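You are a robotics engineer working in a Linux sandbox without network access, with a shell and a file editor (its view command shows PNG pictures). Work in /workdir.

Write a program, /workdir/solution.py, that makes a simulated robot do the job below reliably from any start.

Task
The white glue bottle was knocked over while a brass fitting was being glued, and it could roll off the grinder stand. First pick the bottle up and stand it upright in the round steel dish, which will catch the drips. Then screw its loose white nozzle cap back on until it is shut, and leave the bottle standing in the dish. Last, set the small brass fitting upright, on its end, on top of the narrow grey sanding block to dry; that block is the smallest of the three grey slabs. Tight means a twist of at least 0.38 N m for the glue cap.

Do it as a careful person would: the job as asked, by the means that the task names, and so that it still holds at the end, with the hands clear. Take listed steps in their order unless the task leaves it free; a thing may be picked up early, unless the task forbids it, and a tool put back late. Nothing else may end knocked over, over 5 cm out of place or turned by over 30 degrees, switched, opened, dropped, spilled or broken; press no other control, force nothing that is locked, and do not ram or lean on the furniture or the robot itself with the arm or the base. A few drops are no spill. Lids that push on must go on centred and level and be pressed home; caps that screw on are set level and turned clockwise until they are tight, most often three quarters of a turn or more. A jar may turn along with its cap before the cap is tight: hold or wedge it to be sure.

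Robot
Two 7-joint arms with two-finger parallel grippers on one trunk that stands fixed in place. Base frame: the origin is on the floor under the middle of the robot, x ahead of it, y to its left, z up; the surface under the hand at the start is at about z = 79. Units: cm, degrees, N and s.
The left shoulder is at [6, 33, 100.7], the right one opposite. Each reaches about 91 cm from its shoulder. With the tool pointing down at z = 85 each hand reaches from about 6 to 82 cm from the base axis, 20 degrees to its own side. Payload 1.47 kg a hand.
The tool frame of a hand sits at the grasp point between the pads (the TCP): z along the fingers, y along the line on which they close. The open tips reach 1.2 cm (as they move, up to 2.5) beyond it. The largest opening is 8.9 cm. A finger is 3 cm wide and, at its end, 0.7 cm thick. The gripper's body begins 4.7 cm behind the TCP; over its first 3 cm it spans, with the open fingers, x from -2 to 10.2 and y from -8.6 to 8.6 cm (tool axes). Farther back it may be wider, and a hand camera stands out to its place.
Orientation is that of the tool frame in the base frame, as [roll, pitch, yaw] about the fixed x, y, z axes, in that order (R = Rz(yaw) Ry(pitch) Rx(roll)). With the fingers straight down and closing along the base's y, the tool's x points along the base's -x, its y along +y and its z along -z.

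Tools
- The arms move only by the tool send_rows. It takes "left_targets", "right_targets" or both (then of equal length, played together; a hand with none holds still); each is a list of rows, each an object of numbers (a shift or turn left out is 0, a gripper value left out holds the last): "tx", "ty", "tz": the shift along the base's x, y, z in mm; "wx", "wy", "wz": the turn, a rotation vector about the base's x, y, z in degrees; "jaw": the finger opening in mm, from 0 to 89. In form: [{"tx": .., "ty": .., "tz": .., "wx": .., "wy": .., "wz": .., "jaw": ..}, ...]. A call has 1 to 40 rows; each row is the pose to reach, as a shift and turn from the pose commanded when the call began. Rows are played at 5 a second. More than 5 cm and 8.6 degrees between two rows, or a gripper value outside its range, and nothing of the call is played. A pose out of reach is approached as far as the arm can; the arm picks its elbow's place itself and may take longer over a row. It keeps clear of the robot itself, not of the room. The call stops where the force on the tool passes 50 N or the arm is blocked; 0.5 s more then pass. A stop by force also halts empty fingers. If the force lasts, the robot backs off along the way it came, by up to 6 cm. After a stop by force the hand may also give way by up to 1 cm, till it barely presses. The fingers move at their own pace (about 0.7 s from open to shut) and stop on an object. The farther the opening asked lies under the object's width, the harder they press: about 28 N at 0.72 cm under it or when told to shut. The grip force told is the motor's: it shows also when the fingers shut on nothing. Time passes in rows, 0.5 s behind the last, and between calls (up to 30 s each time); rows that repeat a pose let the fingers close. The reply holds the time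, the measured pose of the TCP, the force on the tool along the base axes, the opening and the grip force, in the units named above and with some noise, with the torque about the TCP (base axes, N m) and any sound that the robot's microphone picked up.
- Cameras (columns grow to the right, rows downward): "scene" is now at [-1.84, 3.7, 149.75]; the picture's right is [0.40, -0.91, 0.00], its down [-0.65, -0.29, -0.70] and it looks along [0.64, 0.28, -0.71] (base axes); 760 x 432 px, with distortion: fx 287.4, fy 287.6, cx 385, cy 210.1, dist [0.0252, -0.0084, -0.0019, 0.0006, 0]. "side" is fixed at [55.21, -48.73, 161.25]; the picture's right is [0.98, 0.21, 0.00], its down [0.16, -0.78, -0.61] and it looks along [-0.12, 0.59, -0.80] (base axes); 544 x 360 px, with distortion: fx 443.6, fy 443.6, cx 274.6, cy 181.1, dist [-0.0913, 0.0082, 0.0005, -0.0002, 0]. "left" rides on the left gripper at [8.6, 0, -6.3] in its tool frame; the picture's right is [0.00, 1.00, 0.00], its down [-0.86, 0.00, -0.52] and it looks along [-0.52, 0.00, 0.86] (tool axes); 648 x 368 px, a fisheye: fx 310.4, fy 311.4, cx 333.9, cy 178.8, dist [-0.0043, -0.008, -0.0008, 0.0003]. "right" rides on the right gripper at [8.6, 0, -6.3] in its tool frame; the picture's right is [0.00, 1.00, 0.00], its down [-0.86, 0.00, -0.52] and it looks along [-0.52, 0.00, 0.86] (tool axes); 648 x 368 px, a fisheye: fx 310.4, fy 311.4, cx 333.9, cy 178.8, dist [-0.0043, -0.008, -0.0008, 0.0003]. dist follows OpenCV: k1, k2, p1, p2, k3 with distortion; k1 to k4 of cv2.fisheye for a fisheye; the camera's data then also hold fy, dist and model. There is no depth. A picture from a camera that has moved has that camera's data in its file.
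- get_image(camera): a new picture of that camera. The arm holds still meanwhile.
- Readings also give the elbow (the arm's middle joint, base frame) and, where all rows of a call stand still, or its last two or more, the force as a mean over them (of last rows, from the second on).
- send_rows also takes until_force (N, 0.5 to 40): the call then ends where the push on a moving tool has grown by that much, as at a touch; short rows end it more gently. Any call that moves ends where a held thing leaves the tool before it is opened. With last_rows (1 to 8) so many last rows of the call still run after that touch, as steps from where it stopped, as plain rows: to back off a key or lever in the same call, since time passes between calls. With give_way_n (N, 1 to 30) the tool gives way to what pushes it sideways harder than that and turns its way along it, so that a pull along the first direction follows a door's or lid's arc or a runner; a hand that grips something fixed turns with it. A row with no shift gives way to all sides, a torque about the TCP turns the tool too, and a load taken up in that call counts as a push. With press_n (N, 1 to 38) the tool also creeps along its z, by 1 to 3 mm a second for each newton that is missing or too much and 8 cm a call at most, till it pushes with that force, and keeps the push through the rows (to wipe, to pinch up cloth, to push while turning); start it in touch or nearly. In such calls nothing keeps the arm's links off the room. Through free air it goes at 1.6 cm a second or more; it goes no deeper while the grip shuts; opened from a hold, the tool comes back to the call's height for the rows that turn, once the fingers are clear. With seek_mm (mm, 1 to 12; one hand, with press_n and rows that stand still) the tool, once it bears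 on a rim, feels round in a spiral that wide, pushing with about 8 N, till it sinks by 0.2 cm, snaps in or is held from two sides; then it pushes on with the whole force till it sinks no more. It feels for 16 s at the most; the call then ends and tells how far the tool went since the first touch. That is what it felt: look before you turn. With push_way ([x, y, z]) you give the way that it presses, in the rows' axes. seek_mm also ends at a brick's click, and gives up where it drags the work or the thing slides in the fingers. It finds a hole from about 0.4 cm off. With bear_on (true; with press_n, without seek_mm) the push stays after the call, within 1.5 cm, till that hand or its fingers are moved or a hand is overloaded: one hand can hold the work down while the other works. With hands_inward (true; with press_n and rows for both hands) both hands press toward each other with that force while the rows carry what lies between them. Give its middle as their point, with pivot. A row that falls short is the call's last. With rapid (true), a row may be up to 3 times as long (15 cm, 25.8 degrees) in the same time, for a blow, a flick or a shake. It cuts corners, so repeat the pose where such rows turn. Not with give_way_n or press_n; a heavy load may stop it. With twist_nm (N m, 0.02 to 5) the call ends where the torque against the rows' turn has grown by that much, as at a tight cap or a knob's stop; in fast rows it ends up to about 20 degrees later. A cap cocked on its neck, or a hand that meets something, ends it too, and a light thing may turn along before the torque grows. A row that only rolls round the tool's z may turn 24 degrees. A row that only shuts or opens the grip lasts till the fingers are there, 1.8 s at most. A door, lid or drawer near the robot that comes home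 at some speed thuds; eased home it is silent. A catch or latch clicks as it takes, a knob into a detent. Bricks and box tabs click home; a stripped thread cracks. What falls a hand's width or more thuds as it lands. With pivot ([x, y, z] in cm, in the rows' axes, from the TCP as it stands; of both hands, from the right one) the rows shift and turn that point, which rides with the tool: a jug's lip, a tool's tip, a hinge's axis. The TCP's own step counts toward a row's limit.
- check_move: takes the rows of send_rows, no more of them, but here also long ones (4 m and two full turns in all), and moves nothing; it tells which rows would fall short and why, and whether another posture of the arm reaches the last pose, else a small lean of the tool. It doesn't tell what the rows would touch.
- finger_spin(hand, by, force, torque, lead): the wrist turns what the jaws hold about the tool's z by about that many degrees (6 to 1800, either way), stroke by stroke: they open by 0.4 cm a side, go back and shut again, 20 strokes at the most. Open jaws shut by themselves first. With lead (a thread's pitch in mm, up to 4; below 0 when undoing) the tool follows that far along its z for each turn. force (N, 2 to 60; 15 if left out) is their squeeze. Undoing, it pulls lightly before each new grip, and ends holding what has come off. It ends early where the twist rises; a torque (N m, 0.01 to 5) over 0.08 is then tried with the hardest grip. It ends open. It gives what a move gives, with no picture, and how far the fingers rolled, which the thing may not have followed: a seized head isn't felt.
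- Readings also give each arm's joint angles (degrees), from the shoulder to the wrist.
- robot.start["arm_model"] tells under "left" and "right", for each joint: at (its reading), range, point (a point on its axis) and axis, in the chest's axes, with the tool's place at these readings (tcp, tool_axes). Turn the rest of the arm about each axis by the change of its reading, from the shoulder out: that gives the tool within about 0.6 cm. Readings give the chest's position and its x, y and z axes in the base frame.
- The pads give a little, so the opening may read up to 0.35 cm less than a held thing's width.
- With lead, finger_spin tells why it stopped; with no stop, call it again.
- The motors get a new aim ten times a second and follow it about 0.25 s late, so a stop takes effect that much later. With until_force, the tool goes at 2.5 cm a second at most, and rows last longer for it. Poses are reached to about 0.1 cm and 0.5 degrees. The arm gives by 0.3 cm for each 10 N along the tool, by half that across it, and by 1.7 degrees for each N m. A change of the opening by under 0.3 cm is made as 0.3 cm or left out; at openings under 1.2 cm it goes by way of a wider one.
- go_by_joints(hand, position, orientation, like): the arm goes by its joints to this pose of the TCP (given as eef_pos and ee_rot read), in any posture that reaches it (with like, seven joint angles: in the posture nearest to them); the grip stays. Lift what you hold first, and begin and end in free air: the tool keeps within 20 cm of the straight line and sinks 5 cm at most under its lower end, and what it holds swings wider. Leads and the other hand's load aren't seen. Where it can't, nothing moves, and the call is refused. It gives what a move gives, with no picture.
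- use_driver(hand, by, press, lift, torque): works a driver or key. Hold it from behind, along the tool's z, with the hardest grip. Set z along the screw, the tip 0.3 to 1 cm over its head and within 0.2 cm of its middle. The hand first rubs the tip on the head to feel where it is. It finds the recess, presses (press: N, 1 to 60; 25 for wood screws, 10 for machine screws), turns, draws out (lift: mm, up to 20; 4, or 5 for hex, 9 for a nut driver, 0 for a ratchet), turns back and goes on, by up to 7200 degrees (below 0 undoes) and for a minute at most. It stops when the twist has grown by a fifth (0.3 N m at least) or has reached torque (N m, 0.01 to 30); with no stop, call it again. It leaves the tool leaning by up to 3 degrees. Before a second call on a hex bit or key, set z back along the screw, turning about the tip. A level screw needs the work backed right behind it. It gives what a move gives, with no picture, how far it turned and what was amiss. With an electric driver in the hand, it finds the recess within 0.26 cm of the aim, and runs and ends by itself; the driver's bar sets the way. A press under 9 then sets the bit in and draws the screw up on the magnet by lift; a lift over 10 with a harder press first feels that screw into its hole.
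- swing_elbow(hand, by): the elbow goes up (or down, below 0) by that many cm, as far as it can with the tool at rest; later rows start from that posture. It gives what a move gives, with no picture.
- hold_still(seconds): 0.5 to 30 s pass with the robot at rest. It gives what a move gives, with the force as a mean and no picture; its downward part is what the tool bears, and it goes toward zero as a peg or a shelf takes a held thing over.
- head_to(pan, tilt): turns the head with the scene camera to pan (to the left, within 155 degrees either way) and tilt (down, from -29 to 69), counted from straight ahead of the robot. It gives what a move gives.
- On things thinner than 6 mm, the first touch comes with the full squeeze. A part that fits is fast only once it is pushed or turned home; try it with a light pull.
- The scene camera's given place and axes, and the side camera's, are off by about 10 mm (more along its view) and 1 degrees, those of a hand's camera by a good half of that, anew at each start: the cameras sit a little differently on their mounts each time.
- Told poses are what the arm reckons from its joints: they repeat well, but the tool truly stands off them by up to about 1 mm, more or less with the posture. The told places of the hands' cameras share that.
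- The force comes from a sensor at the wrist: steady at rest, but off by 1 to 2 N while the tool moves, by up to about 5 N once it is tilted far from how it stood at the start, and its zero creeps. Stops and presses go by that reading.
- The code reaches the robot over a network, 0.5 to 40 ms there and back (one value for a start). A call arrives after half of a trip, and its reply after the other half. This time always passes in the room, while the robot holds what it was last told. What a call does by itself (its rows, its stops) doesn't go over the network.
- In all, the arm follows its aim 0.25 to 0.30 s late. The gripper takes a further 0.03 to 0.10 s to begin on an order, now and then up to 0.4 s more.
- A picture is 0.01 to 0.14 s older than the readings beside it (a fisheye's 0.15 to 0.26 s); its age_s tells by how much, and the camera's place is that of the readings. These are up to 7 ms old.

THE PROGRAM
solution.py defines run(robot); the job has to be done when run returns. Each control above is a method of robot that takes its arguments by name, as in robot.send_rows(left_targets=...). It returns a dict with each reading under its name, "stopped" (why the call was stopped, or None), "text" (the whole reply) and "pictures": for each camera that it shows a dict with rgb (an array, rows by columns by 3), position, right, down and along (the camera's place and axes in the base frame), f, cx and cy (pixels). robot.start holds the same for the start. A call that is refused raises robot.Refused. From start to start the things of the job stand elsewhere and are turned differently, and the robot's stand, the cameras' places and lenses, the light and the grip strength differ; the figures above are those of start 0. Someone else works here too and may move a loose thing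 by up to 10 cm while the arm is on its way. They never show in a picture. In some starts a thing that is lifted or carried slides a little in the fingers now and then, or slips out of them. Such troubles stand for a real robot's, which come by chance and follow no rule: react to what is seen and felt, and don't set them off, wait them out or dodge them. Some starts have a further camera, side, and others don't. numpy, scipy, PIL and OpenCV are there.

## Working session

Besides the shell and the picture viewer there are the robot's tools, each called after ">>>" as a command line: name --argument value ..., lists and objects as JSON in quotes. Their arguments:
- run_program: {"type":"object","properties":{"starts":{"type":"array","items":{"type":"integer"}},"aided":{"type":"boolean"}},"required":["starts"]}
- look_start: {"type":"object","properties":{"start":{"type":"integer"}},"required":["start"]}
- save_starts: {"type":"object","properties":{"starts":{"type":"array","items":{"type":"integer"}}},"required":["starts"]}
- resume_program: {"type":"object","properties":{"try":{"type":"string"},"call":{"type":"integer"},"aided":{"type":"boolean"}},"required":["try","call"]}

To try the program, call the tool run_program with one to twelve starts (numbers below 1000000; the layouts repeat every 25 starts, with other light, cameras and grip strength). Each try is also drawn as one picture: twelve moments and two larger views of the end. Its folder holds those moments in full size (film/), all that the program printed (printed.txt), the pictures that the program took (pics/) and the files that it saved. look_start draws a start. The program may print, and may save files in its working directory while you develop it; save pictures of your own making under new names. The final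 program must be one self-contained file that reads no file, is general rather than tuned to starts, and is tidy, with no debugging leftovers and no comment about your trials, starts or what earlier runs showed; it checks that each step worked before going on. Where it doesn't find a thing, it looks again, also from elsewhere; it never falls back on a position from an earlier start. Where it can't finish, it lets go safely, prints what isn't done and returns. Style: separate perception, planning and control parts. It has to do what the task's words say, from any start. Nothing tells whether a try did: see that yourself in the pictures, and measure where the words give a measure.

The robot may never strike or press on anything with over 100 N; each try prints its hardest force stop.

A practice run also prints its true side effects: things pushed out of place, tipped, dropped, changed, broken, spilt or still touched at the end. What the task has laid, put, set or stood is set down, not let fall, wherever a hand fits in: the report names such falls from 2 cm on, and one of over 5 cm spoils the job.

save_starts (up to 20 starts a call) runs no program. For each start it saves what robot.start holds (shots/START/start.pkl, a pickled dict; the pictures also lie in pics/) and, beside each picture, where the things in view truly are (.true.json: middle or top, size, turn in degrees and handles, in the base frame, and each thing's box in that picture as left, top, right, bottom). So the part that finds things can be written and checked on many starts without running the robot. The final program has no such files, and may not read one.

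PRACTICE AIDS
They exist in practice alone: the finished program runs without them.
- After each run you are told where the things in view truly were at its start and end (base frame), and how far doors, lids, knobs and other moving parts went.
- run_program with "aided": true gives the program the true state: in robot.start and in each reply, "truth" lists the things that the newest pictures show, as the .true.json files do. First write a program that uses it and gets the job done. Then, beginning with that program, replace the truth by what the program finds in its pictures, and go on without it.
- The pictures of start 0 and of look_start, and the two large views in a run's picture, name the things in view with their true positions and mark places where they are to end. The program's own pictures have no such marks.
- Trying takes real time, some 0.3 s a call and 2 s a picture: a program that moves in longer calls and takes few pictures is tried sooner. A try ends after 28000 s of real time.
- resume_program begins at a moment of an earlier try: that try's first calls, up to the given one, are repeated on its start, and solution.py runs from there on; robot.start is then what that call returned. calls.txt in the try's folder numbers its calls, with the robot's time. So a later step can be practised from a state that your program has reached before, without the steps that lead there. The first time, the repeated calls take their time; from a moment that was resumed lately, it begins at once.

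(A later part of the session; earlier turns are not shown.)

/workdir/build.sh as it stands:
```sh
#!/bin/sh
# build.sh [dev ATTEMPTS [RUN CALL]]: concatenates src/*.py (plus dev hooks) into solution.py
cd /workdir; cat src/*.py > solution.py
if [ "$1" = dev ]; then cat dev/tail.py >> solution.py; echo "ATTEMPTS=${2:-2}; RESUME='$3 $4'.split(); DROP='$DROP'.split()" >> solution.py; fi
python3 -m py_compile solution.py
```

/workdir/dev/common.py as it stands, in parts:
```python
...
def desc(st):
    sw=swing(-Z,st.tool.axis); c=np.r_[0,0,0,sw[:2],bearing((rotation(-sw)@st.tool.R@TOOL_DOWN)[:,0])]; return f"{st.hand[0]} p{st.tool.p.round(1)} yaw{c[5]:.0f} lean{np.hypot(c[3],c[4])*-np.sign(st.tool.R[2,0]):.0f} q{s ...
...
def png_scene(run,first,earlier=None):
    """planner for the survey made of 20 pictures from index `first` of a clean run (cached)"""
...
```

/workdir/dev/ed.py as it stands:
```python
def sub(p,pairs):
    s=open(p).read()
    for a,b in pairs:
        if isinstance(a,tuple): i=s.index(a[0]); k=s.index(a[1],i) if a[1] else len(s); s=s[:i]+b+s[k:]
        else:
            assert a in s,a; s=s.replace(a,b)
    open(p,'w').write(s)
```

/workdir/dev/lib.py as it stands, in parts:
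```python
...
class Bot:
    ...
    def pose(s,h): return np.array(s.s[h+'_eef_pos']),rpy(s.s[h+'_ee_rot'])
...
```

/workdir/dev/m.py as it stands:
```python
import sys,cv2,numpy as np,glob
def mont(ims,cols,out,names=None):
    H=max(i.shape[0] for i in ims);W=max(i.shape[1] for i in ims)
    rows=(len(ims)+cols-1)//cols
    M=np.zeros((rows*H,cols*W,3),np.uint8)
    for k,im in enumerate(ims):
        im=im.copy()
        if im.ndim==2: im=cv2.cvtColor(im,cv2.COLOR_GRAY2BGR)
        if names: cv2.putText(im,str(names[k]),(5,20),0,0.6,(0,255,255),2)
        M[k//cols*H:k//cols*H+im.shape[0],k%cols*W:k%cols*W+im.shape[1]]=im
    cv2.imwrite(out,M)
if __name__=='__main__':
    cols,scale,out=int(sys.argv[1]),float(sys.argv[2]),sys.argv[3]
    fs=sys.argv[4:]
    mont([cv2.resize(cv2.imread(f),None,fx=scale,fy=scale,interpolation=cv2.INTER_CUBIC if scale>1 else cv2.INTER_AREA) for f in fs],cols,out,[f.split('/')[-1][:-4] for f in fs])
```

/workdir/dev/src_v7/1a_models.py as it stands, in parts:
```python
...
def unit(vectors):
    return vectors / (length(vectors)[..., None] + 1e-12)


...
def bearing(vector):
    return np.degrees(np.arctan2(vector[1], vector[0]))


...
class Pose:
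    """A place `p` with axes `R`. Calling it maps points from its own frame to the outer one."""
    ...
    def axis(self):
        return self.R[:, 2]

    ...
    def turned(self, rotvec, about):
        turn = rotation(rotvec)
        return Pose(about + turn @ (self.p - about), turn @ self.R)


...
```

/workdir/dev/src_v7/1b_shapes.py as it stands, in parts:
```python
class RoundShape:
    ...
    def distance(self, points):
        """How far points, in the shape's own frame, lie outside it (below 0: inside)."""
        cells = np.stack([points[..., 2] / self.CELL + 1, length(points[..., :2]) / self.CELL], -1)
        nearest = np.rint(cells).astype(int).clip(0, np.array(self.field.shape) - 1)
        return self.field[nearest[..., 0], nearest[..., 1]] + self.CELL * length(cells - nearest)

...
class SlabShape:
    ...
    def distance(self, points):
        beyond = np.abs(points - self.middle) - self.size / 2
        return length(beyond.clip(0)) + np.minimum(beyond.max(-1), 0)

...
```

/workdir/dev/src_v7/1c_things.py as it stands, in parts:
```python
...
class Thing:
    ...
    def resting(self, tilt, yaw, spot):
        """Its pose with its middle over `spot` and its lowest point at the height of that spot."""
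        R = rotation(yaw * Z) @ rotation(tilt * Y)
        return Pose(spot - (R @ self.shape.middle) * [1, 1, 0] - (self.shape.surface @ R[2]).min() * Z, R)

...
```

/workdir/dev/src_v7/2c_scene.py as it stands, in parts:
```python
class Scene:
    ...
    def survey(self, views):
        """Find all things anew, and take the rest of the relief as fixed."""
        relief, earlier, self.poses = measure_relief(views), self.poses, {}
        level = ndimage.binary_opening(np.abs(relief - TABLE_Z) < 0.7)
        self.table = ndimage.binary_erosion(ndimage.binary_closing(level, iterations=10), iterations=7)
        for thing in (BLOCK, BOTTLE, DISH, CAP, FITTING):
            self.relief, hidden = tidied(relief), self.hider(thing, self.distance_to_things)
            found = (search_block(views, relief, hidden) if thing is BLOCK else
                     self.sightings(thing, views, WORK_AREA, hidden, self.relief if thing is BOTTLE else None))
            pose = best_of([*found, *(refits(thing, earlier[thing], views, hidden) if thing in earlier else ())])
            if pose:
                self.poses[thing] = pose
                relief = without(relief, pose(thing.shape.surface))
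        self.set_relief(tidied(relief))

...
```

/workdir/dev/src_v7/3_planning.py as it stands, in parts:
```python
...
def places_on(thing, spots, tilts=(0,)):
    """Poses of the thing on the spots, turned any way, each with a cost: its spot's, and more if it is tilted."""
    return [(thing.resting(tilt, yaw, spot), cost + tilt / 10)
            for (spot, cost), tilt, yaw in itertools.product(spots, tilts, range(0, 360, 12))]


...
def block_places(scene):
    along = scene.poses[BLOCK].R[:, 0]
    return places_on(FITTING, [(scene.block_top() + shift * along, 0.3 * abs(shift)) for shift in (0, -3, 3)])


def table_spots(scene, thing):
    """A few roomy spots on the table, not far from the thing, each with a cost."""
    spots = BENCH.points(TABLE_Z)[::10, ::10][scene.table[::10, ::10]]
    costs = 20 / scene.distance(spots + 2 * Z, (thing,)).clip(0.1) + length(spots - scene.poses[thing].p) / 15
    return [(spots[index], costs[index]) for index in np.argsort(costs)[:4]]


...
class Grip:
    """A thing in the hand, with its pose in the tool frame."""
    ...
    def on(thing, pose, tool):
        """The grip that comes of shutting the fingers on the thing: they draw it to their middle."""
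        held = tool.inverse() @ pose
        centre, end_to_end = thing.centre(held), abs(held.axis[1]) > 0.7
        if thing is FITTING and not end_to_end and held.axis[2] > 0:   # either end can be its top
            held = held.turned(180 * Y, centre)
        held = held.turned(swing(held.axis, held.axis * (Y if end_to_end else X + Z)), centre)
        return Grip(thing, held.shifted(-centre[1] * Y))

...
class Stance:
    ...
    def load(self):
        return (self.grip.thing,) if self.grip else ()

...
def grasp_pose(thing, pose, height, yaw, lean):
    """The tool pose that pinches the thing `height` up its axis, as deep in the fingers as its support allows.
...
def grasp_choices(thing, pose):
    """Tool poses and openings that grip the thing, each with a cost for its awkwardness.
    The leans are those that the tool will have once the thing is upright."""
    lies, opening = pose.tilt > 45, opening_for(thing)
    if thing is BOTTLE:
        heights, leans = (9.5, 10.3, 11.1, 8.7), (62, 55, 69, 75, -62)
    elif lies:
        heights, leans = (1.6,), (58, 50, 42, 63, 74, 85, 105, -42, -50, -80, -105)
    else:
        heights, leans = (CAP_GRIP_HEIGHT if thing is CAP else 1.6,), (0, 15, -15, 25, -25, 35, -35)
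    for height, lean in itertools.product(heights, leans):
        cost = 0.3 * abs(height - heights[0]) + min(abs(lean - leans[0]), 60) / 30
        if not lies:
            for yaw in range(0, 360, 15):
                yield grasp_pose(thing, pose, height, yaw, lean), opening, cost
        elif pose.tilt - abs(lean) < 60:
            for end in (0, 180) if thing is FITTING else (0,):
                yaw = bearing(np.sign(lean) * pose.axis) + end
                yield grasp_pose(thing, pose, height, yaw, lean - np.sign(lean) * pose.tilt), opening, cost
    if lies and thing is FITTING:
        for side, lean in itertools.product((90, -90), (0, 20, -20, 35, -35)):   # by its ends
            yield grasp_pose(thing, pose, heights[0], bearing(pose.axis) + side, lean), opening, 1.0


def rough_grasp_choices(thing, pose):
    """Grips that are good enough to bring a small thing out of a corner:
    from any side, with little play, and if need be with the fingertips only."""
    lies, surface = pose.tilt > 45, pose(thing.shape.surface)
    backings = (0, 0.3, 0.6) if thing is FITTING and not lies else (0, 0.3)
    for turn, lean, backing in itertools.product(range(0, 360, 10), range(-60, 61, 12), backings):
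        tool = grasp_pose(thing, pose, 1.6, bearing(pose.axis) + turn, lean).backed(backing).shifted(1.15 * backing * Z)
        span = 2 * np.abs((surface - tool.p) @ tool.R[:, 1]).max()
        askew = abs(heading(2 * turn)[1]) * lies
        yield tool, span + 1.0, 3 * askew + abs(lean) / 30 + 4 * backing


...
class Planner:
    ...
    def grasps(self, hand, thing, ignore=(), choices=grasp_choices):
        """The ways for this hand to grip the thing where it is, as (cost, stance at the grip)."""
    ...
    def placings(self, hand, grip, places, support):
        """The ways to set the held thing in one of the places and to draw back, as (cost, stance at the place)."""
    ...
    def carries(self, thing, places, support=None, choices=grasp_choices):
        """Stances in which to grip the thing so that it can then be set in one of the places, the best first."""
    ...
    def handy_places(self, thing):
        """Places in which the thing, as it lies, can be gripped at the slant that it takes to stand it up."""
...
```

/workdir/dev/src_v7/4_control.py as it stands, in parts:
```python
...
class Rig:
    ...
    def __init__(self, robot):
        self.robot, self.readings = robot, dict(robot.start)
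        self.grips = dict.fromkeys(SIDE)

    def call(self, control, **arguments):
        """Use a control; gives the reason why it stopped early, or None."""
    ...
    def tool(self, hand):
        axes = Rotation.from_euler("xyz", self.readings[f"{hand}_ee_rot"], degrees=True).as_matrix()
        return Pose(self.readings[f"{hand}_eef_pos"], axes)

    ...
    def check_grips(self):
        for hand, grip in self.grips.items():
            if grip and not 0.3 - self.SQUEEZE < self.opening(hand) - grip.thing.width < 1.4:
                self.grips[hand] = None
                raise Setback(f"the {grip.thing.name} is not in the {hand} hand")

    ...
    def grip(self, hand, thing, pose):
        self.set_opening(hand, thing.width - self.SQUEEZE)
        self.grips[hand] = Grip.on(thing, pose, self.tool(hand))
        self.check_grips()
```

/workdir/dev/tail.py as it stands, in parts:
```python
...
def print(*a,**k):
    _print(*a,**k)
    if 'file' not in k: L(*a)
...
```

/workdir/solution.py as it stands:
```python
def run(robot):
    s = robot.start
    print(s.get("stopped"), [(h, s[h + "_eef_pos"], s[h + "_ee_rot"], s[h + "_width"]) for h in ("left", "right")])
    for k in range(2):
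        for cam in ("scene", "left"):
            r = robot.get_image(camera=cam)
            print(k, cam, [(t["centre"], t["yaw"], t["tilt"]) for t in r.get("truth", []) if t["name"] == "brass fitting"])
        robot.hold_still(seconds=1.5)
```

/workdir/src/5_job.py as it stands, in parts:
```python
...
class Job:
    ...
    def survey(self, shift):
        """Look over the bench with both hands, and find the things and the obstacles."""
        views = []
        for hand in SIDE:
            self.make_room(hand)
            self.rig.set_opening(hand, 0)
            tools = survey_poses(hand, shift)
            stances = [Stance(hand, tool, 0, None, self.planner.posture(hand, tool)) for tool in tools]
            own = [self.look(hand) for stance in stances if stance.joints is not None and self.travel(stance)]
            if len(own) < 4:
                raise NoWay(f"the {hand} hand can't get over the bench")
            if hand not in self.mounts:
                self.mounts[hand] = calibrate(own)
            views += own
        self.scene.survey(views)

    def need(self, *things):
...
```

View /tmp/b.png

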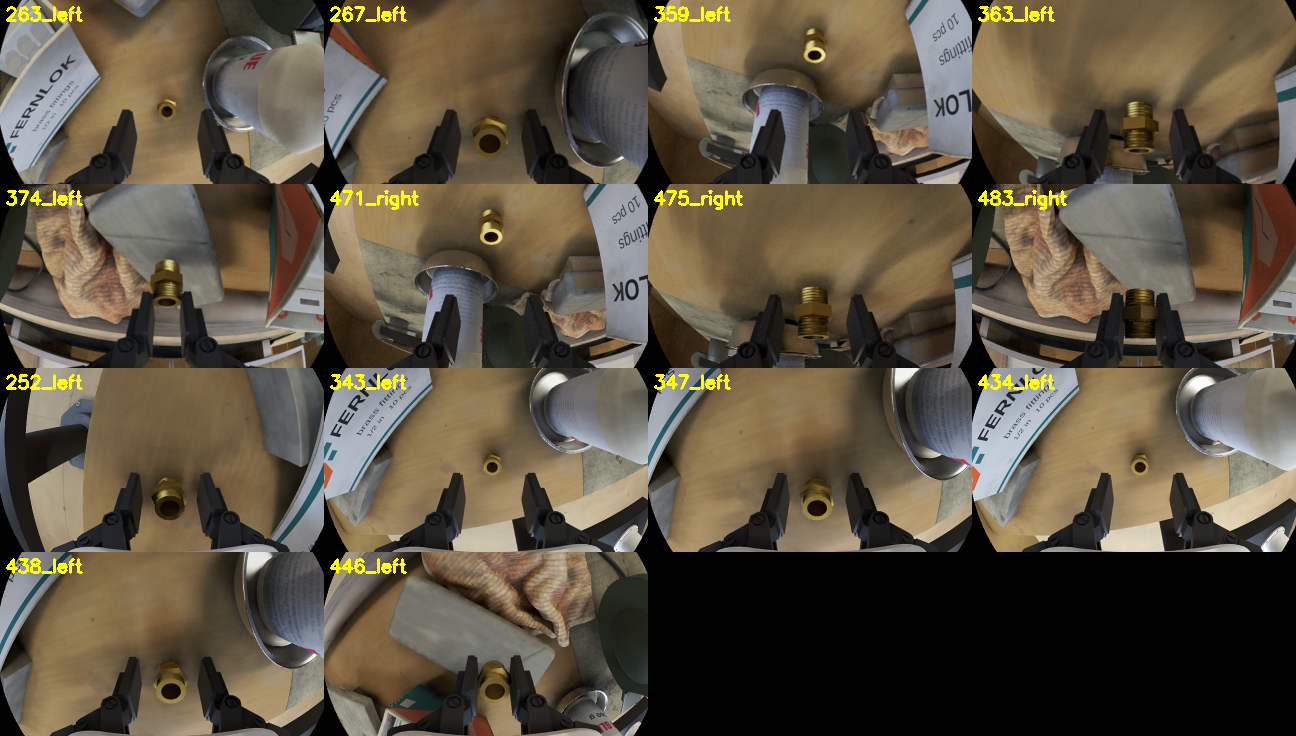

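```bash
cd /workdir; cat dev/ed.py; grep -n "def unit" -A4 src/1a_models.py; grep -n "def refits" -A10 src/2b_find.py; grep -n "def fit_resting" -A16 src/2b_find.py; sed -n 1,40p src/1a_models.py
```

```text
def sub(p,pairs):
    s=open(p).read()
    for a,b in pairs:
        if isinstance(a,tuple): i=s.index(a[0]); k=s.index(a[1],i) if a[1] else len(s); s=s[:i]+b+s[k:]
        else:
            assert a in s,a; s=s.replace(a,b)
    open(p,'w').write(s)
42:def unit(vectors):
43-    return vectors / (length(vectors)[..., None] + 1e-12)
44-
45-
46-def rotation(rotvec):
87:def refits(thing, pose, views, hidden):
88-    """Sightings of a thing at its last pose, and near it."""
89-    return [fit_resting(thing, pose, views, hidden, doubt) for doubt in (0.12, 0.5)]
90-
91-
92-def colour_cue(thing, view):
93-    """How much more each pixel looks like the thing than most of the picture does."""
94-    tones = np.log(view.smooth + 8)
95-    if thing.colour:
96-        cue = tones @ np.array(thing.colour, np.float32)
97-    else:
77:def fit_resting(thing, guess, views, hidden, doubt=0.5):
78-    """Fit a thing that lies or stands on a level support, in the views nearest to it."""
79-    centre = thing.centre(guess)
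80-    views = sorted((view for view in views if view.sees(guess(thing.shape.surface)).any()),
81-                   key=lambda view: length(view.pose.p - centre))[:20 if thing is BLOCK else 6]
82-    height_doubt = 0.6 if thing is BLOCK else 0.06
83-    yaw_doubt = 50 / thing.shape.radius if guess.tilt > 45 or thing is BLOCK else 0
84-    return fit_outline(thing.shape, guess, views, doubt * np.array([1, 1, height_doubt, 0, 0, yaw_doubt]), hidden)
85-
86-
87-def refits(thing, pose, views, hidden):
88-    """Sightings of a thing at its last pose, and near it."""
89-    return [fit_resting(thing, pose, views, hidden, doubt) for doubt in (0.12, 0.5)]
90-
91-
92-def colour_cue(thing, view):
93-    """How much more each pixel looks like the thing than most of the picture does."""
"""Stand the glue bottle in the dish, screw its cap on, and set the brass fitting on the sanding block.

The file has five parts: models, perception, planning, control, and the job that joins them.
Lengths are in cm, angles in degrees, forces in N, and places in the robot's base frame.
"""
import itertools
from contextlib import suppress
from dataclasses import dataclass, replace
from functools import lru_cache

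import cv2
import numpy as np
from scipy import ndimage
from scipy.optimize import least_squares
from scipy.spatial.distance import cdist
from scipy.spatial.transform import Rotation

# ======================================================================================
# Models: geometry, the things of the job, and the robot
# ======================================================================================

X, Y, Z = np.eye(3)
TOOL_DOWN = np.diag([-1.0, 1.0, -1.0])
SIDE = {"left": 1, "right": -1}
OTHER = {"left": "right", "right": "left"}
TABLE_Z = 79.0
FULL_OPENING = 8.9


class Setback(Exception):
    """A step did not work; the job looks again and tries anew."""


class NoWay(Setback):
    """There is no clear way for an arm to where it should go."""


def length(vectors):
    return np.linalg.norm(vectors, axis=-1)
```

```bash
cd /workdir; cat > /tmp/e.py <<'E'
exec(open('dev/ed.py').read())
sub('src/2b_find.py',[
('''def colour_cue(thing, view):''',
'''def with_its_top(thing, pose, last):
    """The fitting's ends look alike. If it lies, its top is taken to be the end that points
    as it did at its last pose or, if it has toppled since, away from there."""
    centre = thing.centre(pose)
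    expected = last.axis + last.axis[2] * unit((centre - thing.centre(last)) * (X + Y))
    return pose.turned(180 * Z, centre) if thing is FITTING and pose.axis @ expected < 0 else pose


def colour_cue(thing, view):''')])
sub('src/2c_scene.py',[
('''                self.poses[thing] = pose
                relief''','''                self.poses[thing] = with_its_top(thing, pose, earlier.get(thing, pose))
                relief'''),
('''            self.poses[thing] = pose
        return pose is not None''','''            self.poses[thing] = with_its_top(thing, pose, last)
        return pose is not None''')])
sub('src/3_planning.py',[
('''        if thing is FITTING and not end_to_end and held.axis[2] > 0:   # either end can be its top
            held = held.turned(180 * Y, centre)
''',''),
(('''            for end in (0, 180) if thing is FITTING else (0,):''','''

def rough_grasp_choices'''),
'''            yaw = bearing(np.sign(lean) * pose.axis)
            yield grasp_pose(thing, pose, height, yaw, lean - np.sign(lean) * pose.tilt), opening, cost
''')])
sub('src/4_control.py',[
('''        self.grips = dict.fromkeys(SIDE)
''','''        self.grips = dict.fromkeys(SIDE)
        self.lost = {}   # for a thing that has left the fingers: its pose when that was felt
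'''),
('''                self.grips[hand] = None
                raise''','''                self.grips[hand], self.lost[grip.thing] = None, self.tool(hand) @ grip.pose
                raise''')])
sub('src/5_job.py',[
('''        self.scene.survey(views)
''','''        self.scene.poses.update(self.rig.lost)
        self.rig.lost.clear()
        self.scene.survey(views)
''')])
E
python3 /tmp/e.py; diff -r dev/src_v7 src; ./build.sh
```

```text
diff -r dev/src_v7/2b_find.py src/2b_find.py
91a92,99
> def with_its_top(thing, pose, last):
>     """The fitting's ends look alike. If it lies, its top is taken to be the end that points
>     as it did at its last pose or, if it has toppled since, away from there."""
>     centre = thing.centre(pose)
>     expected = last.axis + last.axis[2] * unit((centre - thing.centre(last)) * (X + Y))
>     return pose.turned(180 * Z, centre) if thing is FITTING and pose.axis @ expected < 0 else pose
> 
> 
diff -r dev/src_v7/2c_scene.py src/2c_scene.py
90c90
<                 self.poses[thing] = pose
---
>                 self.poses[thing] = with_its_top(thing, pose, earlier.get(thing, pose))
106c106
<             self.poses[thing] = pose
---
>             self.poses[thing] = with_its_top(thing, pose, last)
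diff -r dev/src_v7/3_planning.py src/3_planning.py
85,86d84
<         if thing is FITTING and not end_to_end and held.axis[2] > 0:   # either end can be its top
<             held = held.turned(180 * Y, centre)
181,186c179,180
<             for end in (0, 180) if thing is FITTING else (0,):
<                 yaw = bearing(np.sign(lean) * pose.axis) + end
<                 yield grasp_pose(thing, pose, height, yaw, lean - np.sign(lean) * pose.tilt), opening, cost
<     if lies and thing is FITTING:
<         for side, lean in itertools.product((90, -90), (0, 20, -20, 35, -35)):   # by its ends
<             yield grasp_pose(thing, pose, heights[0], bearing(pose.axis) + side, lean), opening, 1.0
---
>             yaw = bearing(np.sign(lean) * pose.axis)
>             yield grasp_pose(thing, pose, height, yaw, lean - np.sign(lean) * pose.tilt), opening, cost
diff -r dev/src_v7/4_control.py src/4_control.py
13a14
>         self.lost = {}   # for a thing that has left the fingers: its pose when that was felt
53c54
<                 self.grips[hand] = None
---
>                 self.grips[hand], self.lost[grip.thing] = None, self.tool(hand) @ grip.pose
diff -r dev/src_v7/5_job.py src/5_job.py
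86a87,88
>         self.scene.poses.update(self.rig.lost)
>         self.rig.lost.clear()
```

```bash
cd /workdir; cat > /tmp/l.py <<'E'
exec(open('/workdir/dev/common.py').read())
run,first=sys.argv[1:3]
fs=[f for f in sorted(glob.glob(f'/workdir/runs/{run}/pics/*.png')) if '/000' not in f]
pl=png_scene(run,[i for i,f in enumerate(fs) if first in f][0]); S=pl.scene
print(run,{t.name[-5:]:(t.centre(p).round(1),round(p.tilt)) for t,p in S.poses.items()})
P0=S.poses[FITTING]; c0=FITTING.centre(P0); d=np.random.default_rng(1)
def route():
    t=time.time()
    if pl.carries(FITTING,block_places(S)): return 'direct'
    up=places_on(FITTING,table_spots(S,FITTING))
    if pl.carries(FITTING,up): return 'stand'
    hp=pl.handy_places(FITTING); g=pl.carries(FITTING,hp,choices=rough_grasp_choices)
    if not g: return 'NONE'
    grip=Grip.on(FITTING,S.poses[FITTING],g[0].tool); pc=pl.placings(g[0].hand,grip,hp,None)
    S.poses[FITTING]=pc[0][1].tool@grip.pose
    if pl.carries(FITTING,block_places(S)): return 'lay+direct'
    return 'lay+stand' if pl.carries(FITTING,places_on(FITTING,table_spots(S,FITTING))) else 'lay+NONE'
for k in range(7):
    if k==0: P=P0
    else:
        while True:
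            P=FITTING.resting(90,d.uniform(0,360),np.r_[c0[:2]+[-3,-3]+d.uniform(-6,6,2),TABLE_Z])
            if S.distance(P(FITTING.shape.surface)+[0,0,.1],(FITTING,)).min()>0.3: break
    out=[]
    for Q in (P,P.turned(180*Z,FITTING.centre(P))):
        S.poses[FITTING]=Q; t=time.time(); out.append((round(bearing(Q.axis)),route(),round(time.time()-t)))
    print(FITTING.centre(P).round(1),out,flush=True)
E
export OMP_NUM_THREADS=1 OPENBLAS_NUM_THREADS=1; nproc; (timeout 560 python3 /tmp/l.py 039_start46903 252_left > /tmp/l1.txt 2>&1 &  timeout 560 python3 /tmp/l.py 039_start68107 251_left > /tmp/l2.txt 2>&1 & wait); cat /tmp/l1.txt /tmp/l2.txt
```

```text
1
039_start46903 {'ottle': (array([46.3, -5.9, 88.7]), 0), 'e cap': (array([46.3, -5.9, 99.1]), 0), 'tting': (array([46.3, 12.8, 80.3]), 90), ' dish': (array([46.8, -6. , 81.1]), 0), 'block': (array([67.9,  6.6, 83.5]), 0)}
[46.3 12.8 80.3] [(-137, 'direct', 2), (43, 'lay+stand', 15)]
[48.7  5.5 80.3] [(-176, 'direct', 2), (4, 'lay+direct', 19)]
[41.1  8.8 80.3] [(-18, 'lay+direct', 35), (162, 'direct', 3)]
[42.2 10.4 80.3] [(-62, 'lay+direct', 26), (118, 'direct', 3)]
[46.4 10.2 80.3] [(10, 'lay+stand', 18), (-170, 'direct', 2)]
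[46.8  7.4 80.3] [(119, 'lay+direct', 23), (-61, 'lay+direct', 16)]
[38.9  8.6 80.3] [(163, 'direct', 2), (-17, 'direct', 2)]
039_start68107 {'ottle': (array([53.1, -3.1, 88.8]), 0), 'e cap': (array([53.1, -3.1, 99.1]), 0), 'tting': (array([53.9, 10.9, 80.3]), 90), ' dish': (array([52.9, -2.8, 81.1]), 0), 'block': (array([73.1,  6.6, 83.5]), 0)}
[53.9 10.9 80.3] [(-81, 'lay+direct', 9), (99, 'lay+direct', 8)]
[56.3  3.6 80.3] [(-176, 'NONE', 3), (4, 'NONE', 3)]
[48.6  7.  80.3] [(-18, 'lay+direct', 27), (162, 'direct', 3)]
[49.8  8.5 80.3] [(-62, 'lay+direct', 19), (118, 'direct', 2)]
[53.9  8.3 80.3] [(10, 'lay+stand', 12), (-170, 'lay+direct', 14)]
[54.3  5.5 80.3] [(119, 'lay+direct', 8), (-61, 'lay+direct', 6)]
[46.5  6.7 80.3] [(163, 'direct', 3), (-17, 'lay+direct', 29)]
```

```bash
cd /workdir; cat > /tmp/l2.py <<'E'
exec(open('/workdir/dev/common.py').read())
run,first='039_start46903','252_left'
fs=[f for f in sorted(glob.glob(f'/workdir/runs/{run}/pics/*.png')) if '/000' not in f]
pl=png_scene(run,[i for i,f in enumerate(fs) if first in f][0]); S=pl.scene
P=S.poses[FITTING]; S.poses[FITTING]=P.turned(180*Z,FITTING.centre(P))
hp=pl.handy_places(FITTING); print([(FITTING.centre(p)[:2].round().tolist(),round(bearing(p.axis)),round(c,1)) for p,c in sorted(hp,key=lambda x:x[1])][:14])
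g=pl.carries(FITTING,hp,choices=rough_grasp_choices); print(desc(g[0]))
grip=Grip.on(FITTING,S.poses[FITTING],g[0].tool); pc=pl.placings(g[0].hand,grip,hp,None)
for c,st in pc[:6]:
    Q=S.poses[FITTING]=st.tool@grip.pose; print(round(c,1),FITTING.centre(Q),round(bearing(Q.axis)),Q.tilt,desc(st))
    for h in SIDE: print('   ',h,[(round(c,1),desc(s).split()[-8:-7] or desc(s)[:0],round(s.tool.tilt)) for c,s in pl.grasps(h,FITTING)][:6])
    print('    direct',[desc(s)[:42] for s in pl.carries(FITTING,block_places(S))][:3])
E
python3 /tmp/l2.py 2>&1 | cut -c1-420
```

```text
[([39.0, 9.0], -120, np.float64(3.3)), ([34.0, 14.0], -120, np.float64(3.4)), ([39.0, 9.0], 150, np.float64(3.6)), ([39.0, 9.0], -150, np.float64(3.6)), ([39.0, 14.0], -120, np.float64(3.7)), ([34.0, 14.0], -90, np.float64(3.7)), ([34.0, 14.0], 150, np.float64(3.8)), ([34.0, 14.0], -150, np.float64(3.8)), ([39.0, 9.0], 180, np.float64(3.8)), ([39.0, 9.0], 120, np.float64(3.8)), ([34.0, 14.0], 180, np.float64(3.9)), (
l p[46.1 12.5 82. ] yaw43 lean24 q[ 23   9  12 135 -43  39 -68]
4.7 [34.  14.  80.3] 150 90.0 l p[34.3 13.8 82. ] yaw150 lean24 q[ 27   8   6 132   1  65   3]
    left [(np.float64(2.1), ['q['], 175), (np.float64(2.1), ['q['], 164), (np.float64(2.3), ['q['], 153), (np.float64(2.3), ['q['], 165)]
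    right [(np.float64(1.2), ['q['], 148), (np.float64(1.3), ['q['], 153), (np.float64(1.6), ['q['], 140), (np.float64(1.6), ['q['], 164), (np.float64(1.9), ['q['], 175), (np.float64(2.0), ['q['], 132)]
    direct []
5.0 [34.  14.  80.3] 90 90.0 l p[34.  13.6 82. ] yaw90 lean24 q[ 28   2  17 140 -21  57 -31]
    left [(np.float64(1.4), ['q['], 148), (np.float64(1.5), ['q['], 153), (np.float64(1.8), ['q['], 164), (np.float64(1.8), ['q['], 140), (np.float64(2.0), ['q['], 175), (np.float64(2.1), ['q['], 132)]
    right [(np.float64(1.9), ['q['], 175), (np.float64(1.9), ['q['], 148), (np.float64(2.0), ['q['], 164), (np.float64(2.0), ['q['], 153), (np.float64(2.7), ['q['], 165), (np.float64(3.0), ['q['], 170)]
    direct ['l p[34.  15.  81.9] yaw90 lean-48 q[  50  ', 'l p[34.  14.8 82. ] yaw-90 lean40 q[ 49 -1']
5.2 [34.   4.  80.3] -150 90.0 l p[34.3  4.2 82. ] yaw-150 lean24 q[ 31   8   5 133  27  52  46]
    left [(np.float64(1.2), ['q['], 148), (np.float64(1.3), ['q['], 153), (np.float64(1.5), ['q['], 140), (np.float64(1.6), ['q['], 164), (np.float64(1.9), ['q['], 132), (np.float64(1.9), ['q['], 175)]
    right [(np.float64(1.8), ['q['], 164), (np.float64(1.8), ['q['], 153), (np.float64(1.9), ['q['], 175), (np.float64(2.0), ['lean-32'], 148), (np.float64(2.3), ['q['], 165), (np.float64(2.8), ['q['], 165)]
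    direct ['l p[33.1  3.5 81.9] yaw-150 lean-48 q[ 22 ', 'l p[33.3  3.6 82. ] yaw-150 lean-40 q[ 22 ', 'l p[33.3  3.6 82. ] yaw30 lean40 q[ 22  10']
5.3 [34.   4.  80.3] -120 90.0 l p[34.2  4.3 82. ] yaw-120 lean24 q[ 34   1   2 143  40  39  65]
    left [(np.float64(0.9), ['q['], 148), (np.float64(1.1), ['q['], 153), (np.float64(1.3), ['q['], 140), (np.float64(1.5), ['q['], 164), (np.float64(1.6), ['q['], 132), (np.float64(1.9), ['q['], 175)]
    right [(np.float64(1.8), ['q['], 164), (np.float64(1.9), ['q['], 175), (np.float64(2.0), ['q['], 148), (np.float64(2.4), ['q['], 165), (np.float64(2.5), ['q['], 153)]
    direct ['l p[33.5  3.1 81.9] yaw-120 lean-48 q[ 39 ', 'l p[33.6  3.3 82. ] yaw60 lean40 q[ 36  21']
5.3 [34.  14.  80.3] -90 90.0 l p[34.  14.4 82. ] yaw-90 lean24 q[ 41 -15 -15 162  41  28  80]
    left [(np.float64(0.8), ['q['], 148), (np.float64(1.0), ['q['], 153), (np.float64(1.1), ['q['], 140), (np.float64(1.4), ['q['], 164), (np.float64(1.6), ['q['], 132), (np.float64(1.9), ['q['], 175)]
    right [(np.float64(1.6), ['q['], 153), (np.float64(1.7), ['q['], 164), (np.float64(1.7), ['q['], 148), (np.float64(1.9), ['q['], 175), (np.float64(2.0), ['q['], 140), (np.float64(2.4), ['q['], 132)]
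    direct ['l p[34.  13.  81.9] yaw-90 lean-48 q[ 33  ', 'l p[34.  13.2 82. ] yaw90 lean40 q[ 31  15']
5.5 [34.   4.  80.3] 90 90.0 l p[34.   3.6 82. ] yaw90 lean24 q[ 34  15  20 123 -21  65 -23]
    left [(np.float64(1.5), ['q['], 148), (np.float64(1.6), ['q['], 153), (np.float64(1.7), ['q['], 164), (np.float64(1.9), ['q['], 140), (np.float64(1.9), ['q['], 175), (np.float64(2.2), ['q['], 132)]
    right [(np.float64(1.3), ['q['], 153), (np.float64(1.4), ['q['], 164), (np.float64(1.4), ['q['], 148), (np.float64(1.8), ['q['], 175), (np.float64(2.0), ['q['], 140), (np.float64(2.5), ['q['], 132)]
    direct ['l p[34.   5.  81.9] yaw90 lean-48 q[  52  ', 'l p[34.   4.8 82. ] yaw-90 lean40 q[ 52  -']
```

```bash
cd /workdir; DROP="5:drop:fitting 13:drop:fitting" ./build.sh dev 5; tail -1 solution.py
```

```text
ATTEMPTS=5; RESUME=' '.split(); DROP='5:drop:fitting 13:drop:fitting'.split()
```

>>> run_program --starts '[46903,68107,5,13]' --aided true

```text
start 46903: the program ran to its end; ended at 377 s after 224 calls; force stops 0; side effects: none; picture: runs/042_start46903/film.png
truly, at the start (base frame, cm): wood glue bottle middle [34.3, 15.1, 82.6], turned -90.0 degrees; steel parts dish middle [46.8, -6.0, 81.1], turned -14.0 degrees; brass fitting middle [45.0, 11.0, 80.6], turned -90.0 degrees; grey sanding block middle [68.1, 6.7, 84.0], turned -145.0 degrees; eye shield middle [57.0, -13.4, 106.1], turned to 0.0 degrees (shut 100.0, open 0.0); tool rest middle [48.6, -13.5, 88.0], slid to 0.0 (shut 0.0, open 2.2); tool rest clamp knob middle [47.7, -17.1, 87.1], turned to 180.0 degrees (shut 0.0, open 180.0); fittings box middle [55.2, 21.6, 89.0], turned -57.0 degrees; grinding wheel middle [59.2, -13.7, 89.7], turned to 0.0 degrees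 (shut 0.0, open 360.0); glue cap middle [35.0, -5.0, 81.1], turned -90.0 degrees; belt roller middle [32.9, -35.3, 87.9], turned to 0.0 degrees (shut 0.0, open 360.0); grinder switch middle [50.7, -24.5, 82.1], turned to -14.0 degrees (shut -14.0, open 14.0); clear fittings pack middle [61.1, 21.1, 86.8], turned -57.0 degrees; concrete paver middle [52.4, 38.7, 81.5], turned -57.0 degrees; grey lapping stone middle [58.5, 42.7, 85.5], turned -31.0 degrees
truly, at the end (base frame, cm): wood glue bottle middle [46.2, -5.8, 88.7], turned 128.0 degrees; steel parts dish middle [46.8, -6.0, 81.1], turned -14.0 degrees; brass fitting middle [68.2, 6.4, 87.6], turned -91.0 degrees; grey sanding block middle [68.2, 6.6, 84.0], turned -145.0 degrees; belt roller middle [32.9, -35.3, 87.9], turned to 0.0 degrees (shut 0.0, open 360.0); quench pot middle [37.0, -55.0, 83.5], turned -90.0 degrees; tool rest clamp knob middle [47.7, -17.1, 87.1], turned to 180.0 degrees (shut 0.0, open 180.0); glue cap middle [46.2, -5.8, 99.2], turned 70.0 degrees; eye shield middle [57.0, -13.4, 106.1], turned to 0.0 degrees (shut 100.0, open 0.0); tool rest middle [48.6, -13.5, 88.0], slid to -0.0 (shut 0.0, open 2.2); concrete paver middle [52.4, 38.7, 81.5], turned -57.0 degrees; grinder switch middle [50.7, -24.5, 82.1], turned to -14.0 degrees (shut -14.0, open 14.0); fittings box middle [55.2, 21.6, 89.0], turned -57.0 degrees; grey lapping stone middle [58.5, 42.7, 85.5], turned -31.0 degrees; rusty steel wedge middle [46.5, 69.0, 90.7], turned -12.0 degrees
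truly, parts that move: eye shield turns from 100 (shut) to 0 (open) degrees: 0 at the start, 0 to 0 on the way, 0 at the end; tool rest slides from 0 (shut) to 22 (open) mm: 0 at the start, 0 to 0 on the way, -0 at the end; tool rest clamp knob turns from 0 (shut) to 180 (open) degrees: 180 at the start, 180 to 180 on the way, 180 at the end; grinding wheel turns from 0 (shut) to 360 (open) degrees: 0 at the start, 0 to 0 on the way, 0 at the end; belt roller turns from 0 (shut) to 360 (open) degrees: 0 at the start, 0 to 0 on the way, 0 at the end; grinder switch turns from -14 (shut) to 14 (open) degrees: -14 at the start, -14 to -14 on the way, -14 at the end
done: stand the glue bottle in the dish
cap tightened to 0.56 N m
done: screw the cap on
done: stand the brass fitting on the block

start 68107: the program ran to its end; ended at 391 s after 223 calls; force stops 0; side effects: none; picture: runs/042_start68107/film.png
truly, at the start (base frame, cm): wood glue bottle middle [39.3, 15.1, 82.6], turned -90.0 degrees; steel parts dish middle [52.9, -2.9, 81.1], turned -78.0 degrees; brass fitting middle [50.0, 11.0, 80.6], turned -90.0 degrees; grey sanding block middle [73.2, 6.6, 84.0], turned -145.0 degrees; eye shield middle [62.0, -13.4, 106.1], turned to 0.0 degrees (shut 100.0, open 0.0); tool rest middle [53.6, -13.5, 88.0], slid to 0.0 (shut 0.0, open 2.2); tool rest clamp knob middle [52.7, -17.1, 87.1], turned to 180.0 degrees (shut 0.0, open 180.0); glue cap middle [40.0, -5.0, 81.1], turned -90.0 degrees; grinding wheel middle [64.2, -13.7, 89.7], turned to 0.0 degrees (shut 0.0, open 360.0); grinder switch middle [55.7, -24.5, 82.1], turned to -14.0 degrees (shut -14.0, open 14.0); fittings box middle [60.2, 21.6, 89.0], turned -57.0 degrees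; belt roller middle [37.9, -35.3, 87.9], turned to 0.0 degrees (shut 0.0, open 360.0); concrete paver middle [57.4, 38.7, 81.5], turned -57.0 degrees; clear fittings pack middle [66.1, 21.1, 86.8], turned -57.0 degrees; grey lapping stone middle [63.5, 42.7, 85.5], turned -31.0 degrees; orange rag middle [77.4, -5.2, 83.1], its own corners [[68.6, -0.3, 79.5], [67.3, -9.6, 79.2], [88.5, -13.3, 80.3], [87.2, 7.5, 81.0]], 49% lying open
truly, at the end (base frame, cm): wood glue bottle middle [53.0, -2.6, 88.7], turned 165.0 degrees; steel parts dish middle [52.9, -2.9, 81.1], turned -78.0 degrees; brass fitting middle [73.3, 6.7, 87.6], turned -115.0 degrees; grey sanding block middle [73.2, 6.6, 84.0], turned -145.0 degrees; belt roller middle [37.9, -35.3, 87.9], turned to 0.0 degrees (shut 0.0, open 360.0); quench pot middle [42.0, -55.0, 83.5], turned -90.0 degrees; tool rest clamp knob middle [52.7, -17.1, 87.1], turned to 180.0 degrees (shut 0.0, open 180.0)
truly, parts that move: eye shield turns from 100 (shut) to 0 (open) degrees: 0 at the start, 0 to 0 on the way, 0 at the end; tool rest slides from 0 (shut) to 22 (open) mm: 0 at the start, 0 to 0 on the way, 0 at the end; tool rest clamp knob turns from 0 (shut) to 180 (open) degrees: 180 at the start, 180 to 180 on the way, 180 at the end; grinding wheel turns from 0 (shut) to 360 (open) degrees: 0 at the start, 0 to 0 on the way, 0 at the end; grinder switch turns from -14 (shut) to 14 (open) degrees: -14 at the start, -14 to -14 on the way, -14 at the end; belt roller turns from 0 (shut) to 360 (open) degrees: 0 at the start, 0 to 0 on the way, 0 at the end
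done: stand the glue bottle in the dish
cap tightened to 0.53 N m
done: screw the cap on
done: stand the brass fitting on the block

start 5: the program ran to its end; ended at 522 s after 324 calls; force stops 0; side effects: brass nipple tipped; picture: runs/042_start5/film.png
truly, at the start (base frame, cm): wood glue bottle middle [39.3, 10.1, 82.6], turned -90.0 degrees; steel parts dish middle [53.3, -8.0, 81.1], turned -95.0 degrees; brass fitting middle [50.0, 6.0, 80.6], turned -90.0 degrees; grey sanding block middle [73.2, 1.6, 84.0], turned -145.0 degrees; fittings box middle [60.2, 16.6, 89.0], turned -57.0 degrees; eye shield middle [62.0, -18.4, 106.1], turned to 0.0 degrees (shut 100.0, open 0.0); tool rest middle [53.6, -18.5, 88.0], slid to 0.0 (shut 0.0, open 2.2); tool rest clamp knob middle [52.7, -22.1, 87.1], turned to 180.0 degrees (shut 0.0, open 180.0); glue cap middle [40.0, -10.0, 81.1], turned -90.0 degrees; concrete paver middle [57.4, 33.7, 81.5], turned -57.0 degrees; clear fittings pack middle [66.1, 16.1, 86.8], turned -57.0 degrees; belt roller middle [37.9, -40.3, 87.9], turned to 0.0 degrees (shut 0.0, open 360.0); grey lapping stone middle [63.5, 37.7, 85.5], turned -31.0 degrees; grinding wheel middle [64.2, -18.7, 89.7], turned to 0.0 degrees (shut 0.0, open 360.0); grinder switch middle [55.7, -29.5, 82.1], turned to -14.0 degrees (shut -14.0, open 14.0); wide pine packer middle [73.2, 1.8, 80.5], turned -145.0 degrees
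truly, at the end (base frame, cm): wood glue bottle middle [53.4, -7.3, 88.7], turned 153.0 degrees; steel parts dish middle [53.3, -8.0, 81.1], turned -96.0 degrees; brass fitting middle [73.7, 1.9, 87.6], turned -98.0 degrees; grey sanding block middle [73.2, 1.6, 84.0], turned -145.0 degrees; belt roller middle [37.9, -40.3, 87.9], turned to 0.0 degrees (shut 0.0, open 360.0); tool rest clamp knob middle [52.7, -22.1, 87.1], turned to 180.0 degrees (shut 0.0, open 180.0); quench pot middle [42.0, -60.0, 83.5], turned -90.0 degrees; tool rest middle [53.6, -18.5, 88.0], slid to 0.0 (shut 0.0, open 2.2); eye shield middle [62.0, -18.4, 106.1], turned to 0.0 degrees (shut 100.0, open 0.0); rusty steel wedge middle [51.5, 64.0, 90.7], turned -12.0 degrees; glue cap middle [53.4, -7.3, 99.2], turned 25.0 degrees
truly, parts that move: eye shield turns from 100 (shut) to 0 (open) degrees: 0 at the start, 0 to 0 on the way, 0 at the end; tool rest slides from 0 (shut) to 22 (open) mm: 0 at the start, 0 to 0 on the way, 0 at the end; tool rest clamp knob turns from 0 (shut) to 180 (open) degrees: 180 at the start, 180 to 180 on the way, 180 at the end; belt roller turns from 0 (shut) to 360 (open) degrees: 0 at the start, 0 to 0 on the way, 0 at the end; grinding wheel turns from 0 (shut) to 360 (open) degrees: 0 at the start, 0 to 0 on the way, 0 at the end; grinder switch turns from -14 (shut) to 14 (open) degrees: -14 at the start, -14 to -14 on the way, -14 at the end
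done: stand the glue bottle in the dish
cap tightened to 0.56 N m
done: screw the cap on
setback: the brass fitting is not in the left hand
done: stand the brass fitting on the block

start 13: the program ran to its end; ended at 386 s after 230 calls; force stops 0; side effects: none; picture: runs/042_start13/film.png
truly, at the start (base frame, cm): wood glue bottle middle [39.3, 15.1, 82.6], turned -90.0 degrees; steel parts dish middle [50.5, -5.1, 81.1], turned -9.0 degrees; brass fitting middle [50.0, 11.0, 80.6], turned -90.0 degrees; grey sanding block middle [73.1, 6.7, 84.0], turned -145.0 degrees; eye shield middle [62.0, -13.4, 106.1], turned to 0.0 degrees (shut 100.0, open 0.0); tool rest middle [53.6, -13.5, 88.0], slid to 0.0 (shut 0.0, open 2.2); tool rest clamp knob middle [52.7, -17.1, 87.1], turned to 180.0 degrees (shut 0.0, open 180.0); grinding wheel middle [64.2, -13.7, 89.7], turned to 0.0 degrees (shut 0.0, open 360.0); glue cap middle [40.0, -5.0, 81.1], turned -90.0 degrees; grinder switch middle [55.7, -24.5, 82.1], turned to -14.0 degrees (shut -14.0, open 14.0); belt roller middle [37.9, -35.3, 87.9], turned to 0.0 degrees (shut 0.0, open 360.0); fittings box middle [60.2, 21.6, 89.0], turned -57.0 degrees; concrete paver middle [57.4, 38.7, 81.5], turned -57.0 degrees; clear fittings pack middle [66.1, 21.1, 86.8], turned -57.0 degrees; grey lapping stone middle [63.5, 42.7, 85.5], turned -31.0 degrees; orange rag middle [77.4, -5.2, 83.1], its own corners [[68.6, -0.3, 79.5], [67.3, -9.6, 79.2], [88.5, -13.3, 80.3], [87.2, 7.6, 81.0]], 49% lying open
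truly, at the end (base frame, cm): wood glue bottle middle [50.6, -5.1, 88.7], turned 142.0 degrees; steel parts dish middle [50.5, -5.1, 81.1], turned -9.0 degrees; brass fitting middle [72.8, 6.4, 87.6], turned -105.0 degrees; grey sanding block middle [73.2, 6.6, 84.0], turned -145.0 degrees; belt roller middle [37.9, -35.3, 87.9], turned to 0.0 degrees (shut 0.0, open 360.0); quench pot middle [42.0, -55.0, 83.5], turned -90.0 degrees; tool rest clamp knob middle [52.7, -17.1, 87.1], turned to 180.0 degrees (shut 0.0, open 180.0); glue cap middle [50.6, -5.1, 99.2], turned -18.0 degrees
truly, parts that move: eye shield turns from 100 (shut) to 0 (open) degrees: 0 at the start, 0 to 0 on the way, 0 at the end; tool rest slides from 0 (shut) to 22 (open) mm: 0 at the start, 0 to 0 on the way, 0 at the end; tool rest clamp knob turns from 0 (shut) to 180 (open) degrees: 180 at the start, 180 to 180 on the way, 180 at the end; grinding wheel turns from 0 (shut) to 360 (open) degrees: 0 at the start, 0 to 0 on the way, 0 at the end; grinder switch turns from -14 (shut) to 14 (open) degrees: -14 at the start, -14 to -14 on the way, -14 at the end; belt roller turns from 0 (shut) to 360 (open) degrees: 0 at the start, 0 to 0 on the way, 0 at the end
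done: stand the glue bottle in the dish
cap tightened to 0.53 N m
done: screw the cap on
done: stand the brass fitting on the block
```

```bash
cd /workdir; for r in 042_start5 042_start13; do echo == $r; sed -n '/STEP stand_fitting/,$p' runs/$r/log.txt | cut -c1-200; done
cat > /tmp/t.py <<'E'
import pickle,glob,sys
exec(open('dev/common.py').read())
for r in sys.argv[1:]:
    last=None; print(r)
    for f in sorted(glob.glob(f'runs/{r}/v*.pkl'),key=lambda s:int(s.split('/v')[-1][:-4])):
        d=pickle.load(open(f,'rb')); st=d[2]; P=d[5].get('brass fitting')
        for t in st.get('truth') or []:
            if t['name']=='brass fitting':
                k=(t['centre'],t['yaw'],t['tilt'], P and (FITTING.centre(Pose(*P)).round(1).tolist(),Pose(*P).axis.round(1).tolist()))
                if str(k)!=last: print(' ',f[-8:-4],k); last=str(k)
E
python3 /tmp/t.py 042_start5
```

```text
== 042_start5
302s c189 STEP stand_fitting
336s c199 travel left [49.9  5.9 91. ] yaw45 lean25 5s True [ 27  12  14 115 -34  57 -74] off 1
337s c201 find brass fitting left True [0.74, 0.72] err [ 0.04  0.1  -0.  ] tilt 0.0/0 true [50.0, 6.0, 80.6]
344s c205 still brass fitting True [0.67, 0.65] err [ 0.04  0.1  -0.  ] tilt 0.0/0 true [50.0, 6.0, 80.6]
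353s c211 DROPPED brass fitting
353s c211 setback: the brass fitting is not in the left hand
427s c286 survey 61s lock [72.8  1.7 83.8] 0 ttle [53.5 -7.2 88.8] 0 dish [53.4 -7.9 81.1] 0  cap [53.4 -7.2 99.2] 0 ting [41.1  0.9 80.3] 90
427s c286 STEP stand_fitting
471s c293 travel left [40.1  0.6 90.9] yaw-160 lean-48 10s True [ 21   4  41 133 -65  58 125] off 1
472s c295 find brass fitting left True [0.71, 0.64] err [ 0.06 -0.03  0.1 ] tilt 90.0/90 true [41.0, 0.8, 80.2]
478s c299 still brass fitting True [0.73, 0.43] err [ 0.06 -0.03  0.1 ] tilt 90.0/90 true [41.0, 0.8, 80.2]
499s c311 travel left [71.3  1.  92.4] yaw24 lean42 30s True [ 33  40   2  77 -50  50 -92] off 1
500s c313 grip brass fitting [1.04, 1.03, 1.02] [0.43 0.05 3.12] [-0.67 -0.01 -0.75] 2.81 27.2 err [0.04 0.14 0.01] tilt 0.6/180 true [72.9, 1.7, 91.4]
500s c313 find sanding block left True [0.85, 0.8] err [ 0.52  0.49 -0.35] tilt 0.0/0 true [73.2, 1.6, 84.0]
511s c316 stop stopped in ro the force on the tool change [('left', [72.15, 1.28, 88.84], [0.5, 0.2, 0.8])]
515s c320 find brass fitting left True [0.61, 0.58] err [ 0.49  0.26 -0.32] tilt 0.0/180 true [73.7, 1.9, 87.6]
515s c320 done: stand the brass fitting on the block
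522s c324 end, real 1080
== 042_start13
300s c189 STEP stand_fitting
330s c199 travel left [49.8 10.8 91. ] yaw45 lean25 4s True [ 22   6  15 123 -34  53 -78] off 3
330s c201 find brass fitting left True [0.73, 0.73] err [ 0.04  0.02 -0.  ] tilt 0.0/0 true [50.0, 11.0, 80.6]
337s c205 still brass fitting True [0.6, 0.6] err [ 0.04  0.02 -0.  ] tilt 0.0/0 true [50.0, 11.0, 80.6]
347s c211 DROPPED brass fitting
362s c216 travel left [72.6  6.4 92.7] yaw45 lean25 30s True [ 28  49   2  56 -27  69 -98] off 1
363s c218 grip brass fitting [0.79, 0.77, 0.75] [ 1.36 -0.01  2.76] [-0.47  0.   -0.88] 2.41 26.6 err [ 0.05  0.11 -0.  ] tilt 2.7/2 true [72.5, 6.3, 91.2]
363s c218 find sanding block left True [0.95, 0.95] err [-0.22 -0.27 -0.34] tilt 0.0/0 true [73.1, 6.7, 84.0]
374s c221 stop stopped in ro the force on the tool change [('left', [72.86, 6.46, 89.09], [-0.1, 0.4, 0.6])]
379s c225 find brass fitting left True [0.66, 0.66] err [ 0.29  0.27 -0.34] tilt 0.0/0 true [72.8, 6.4, 87.6]
379s c225 done: stand the brass fitting on the block
386s c230 end, real 808
042_start5
  v011 ([50.0, 6.0, 80.6], -90.0, 0, None)
  v082 ([50.0, 6.0, 80.6], -90.0, 0, ([50.0, 6.1, 80.6], [0.0, 0.0, 1.0]))
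  v222 ([41.0, 0.8, 80.2], 109.0, 90, ([47.0, 6.2, 85.6], [0.0, -0.0, 1.0]))
  v295 ([41.0, 0.8, 80.2], 109.0, 90, ([41.1, 0.9, 80.3], [-0.9, -0.3, 0.0]))
  v299 ([41.0, 0.8, 80.2], 109.0, 90, ([41.1, 0.8, 80.3], [-0.9, -0.3, 0.0]))
  v313 ([72.9, 1.7, 91.4], -97.0, 180, ([72.8, 1.7, 91.4], [0.0, 0.0, 1.0]))
  v320 ([73.7, 1.9, 87.6], -98.0, 180, ([73.7, 2.1, 87.3], [0.0, -0.0, 1.0]))
```

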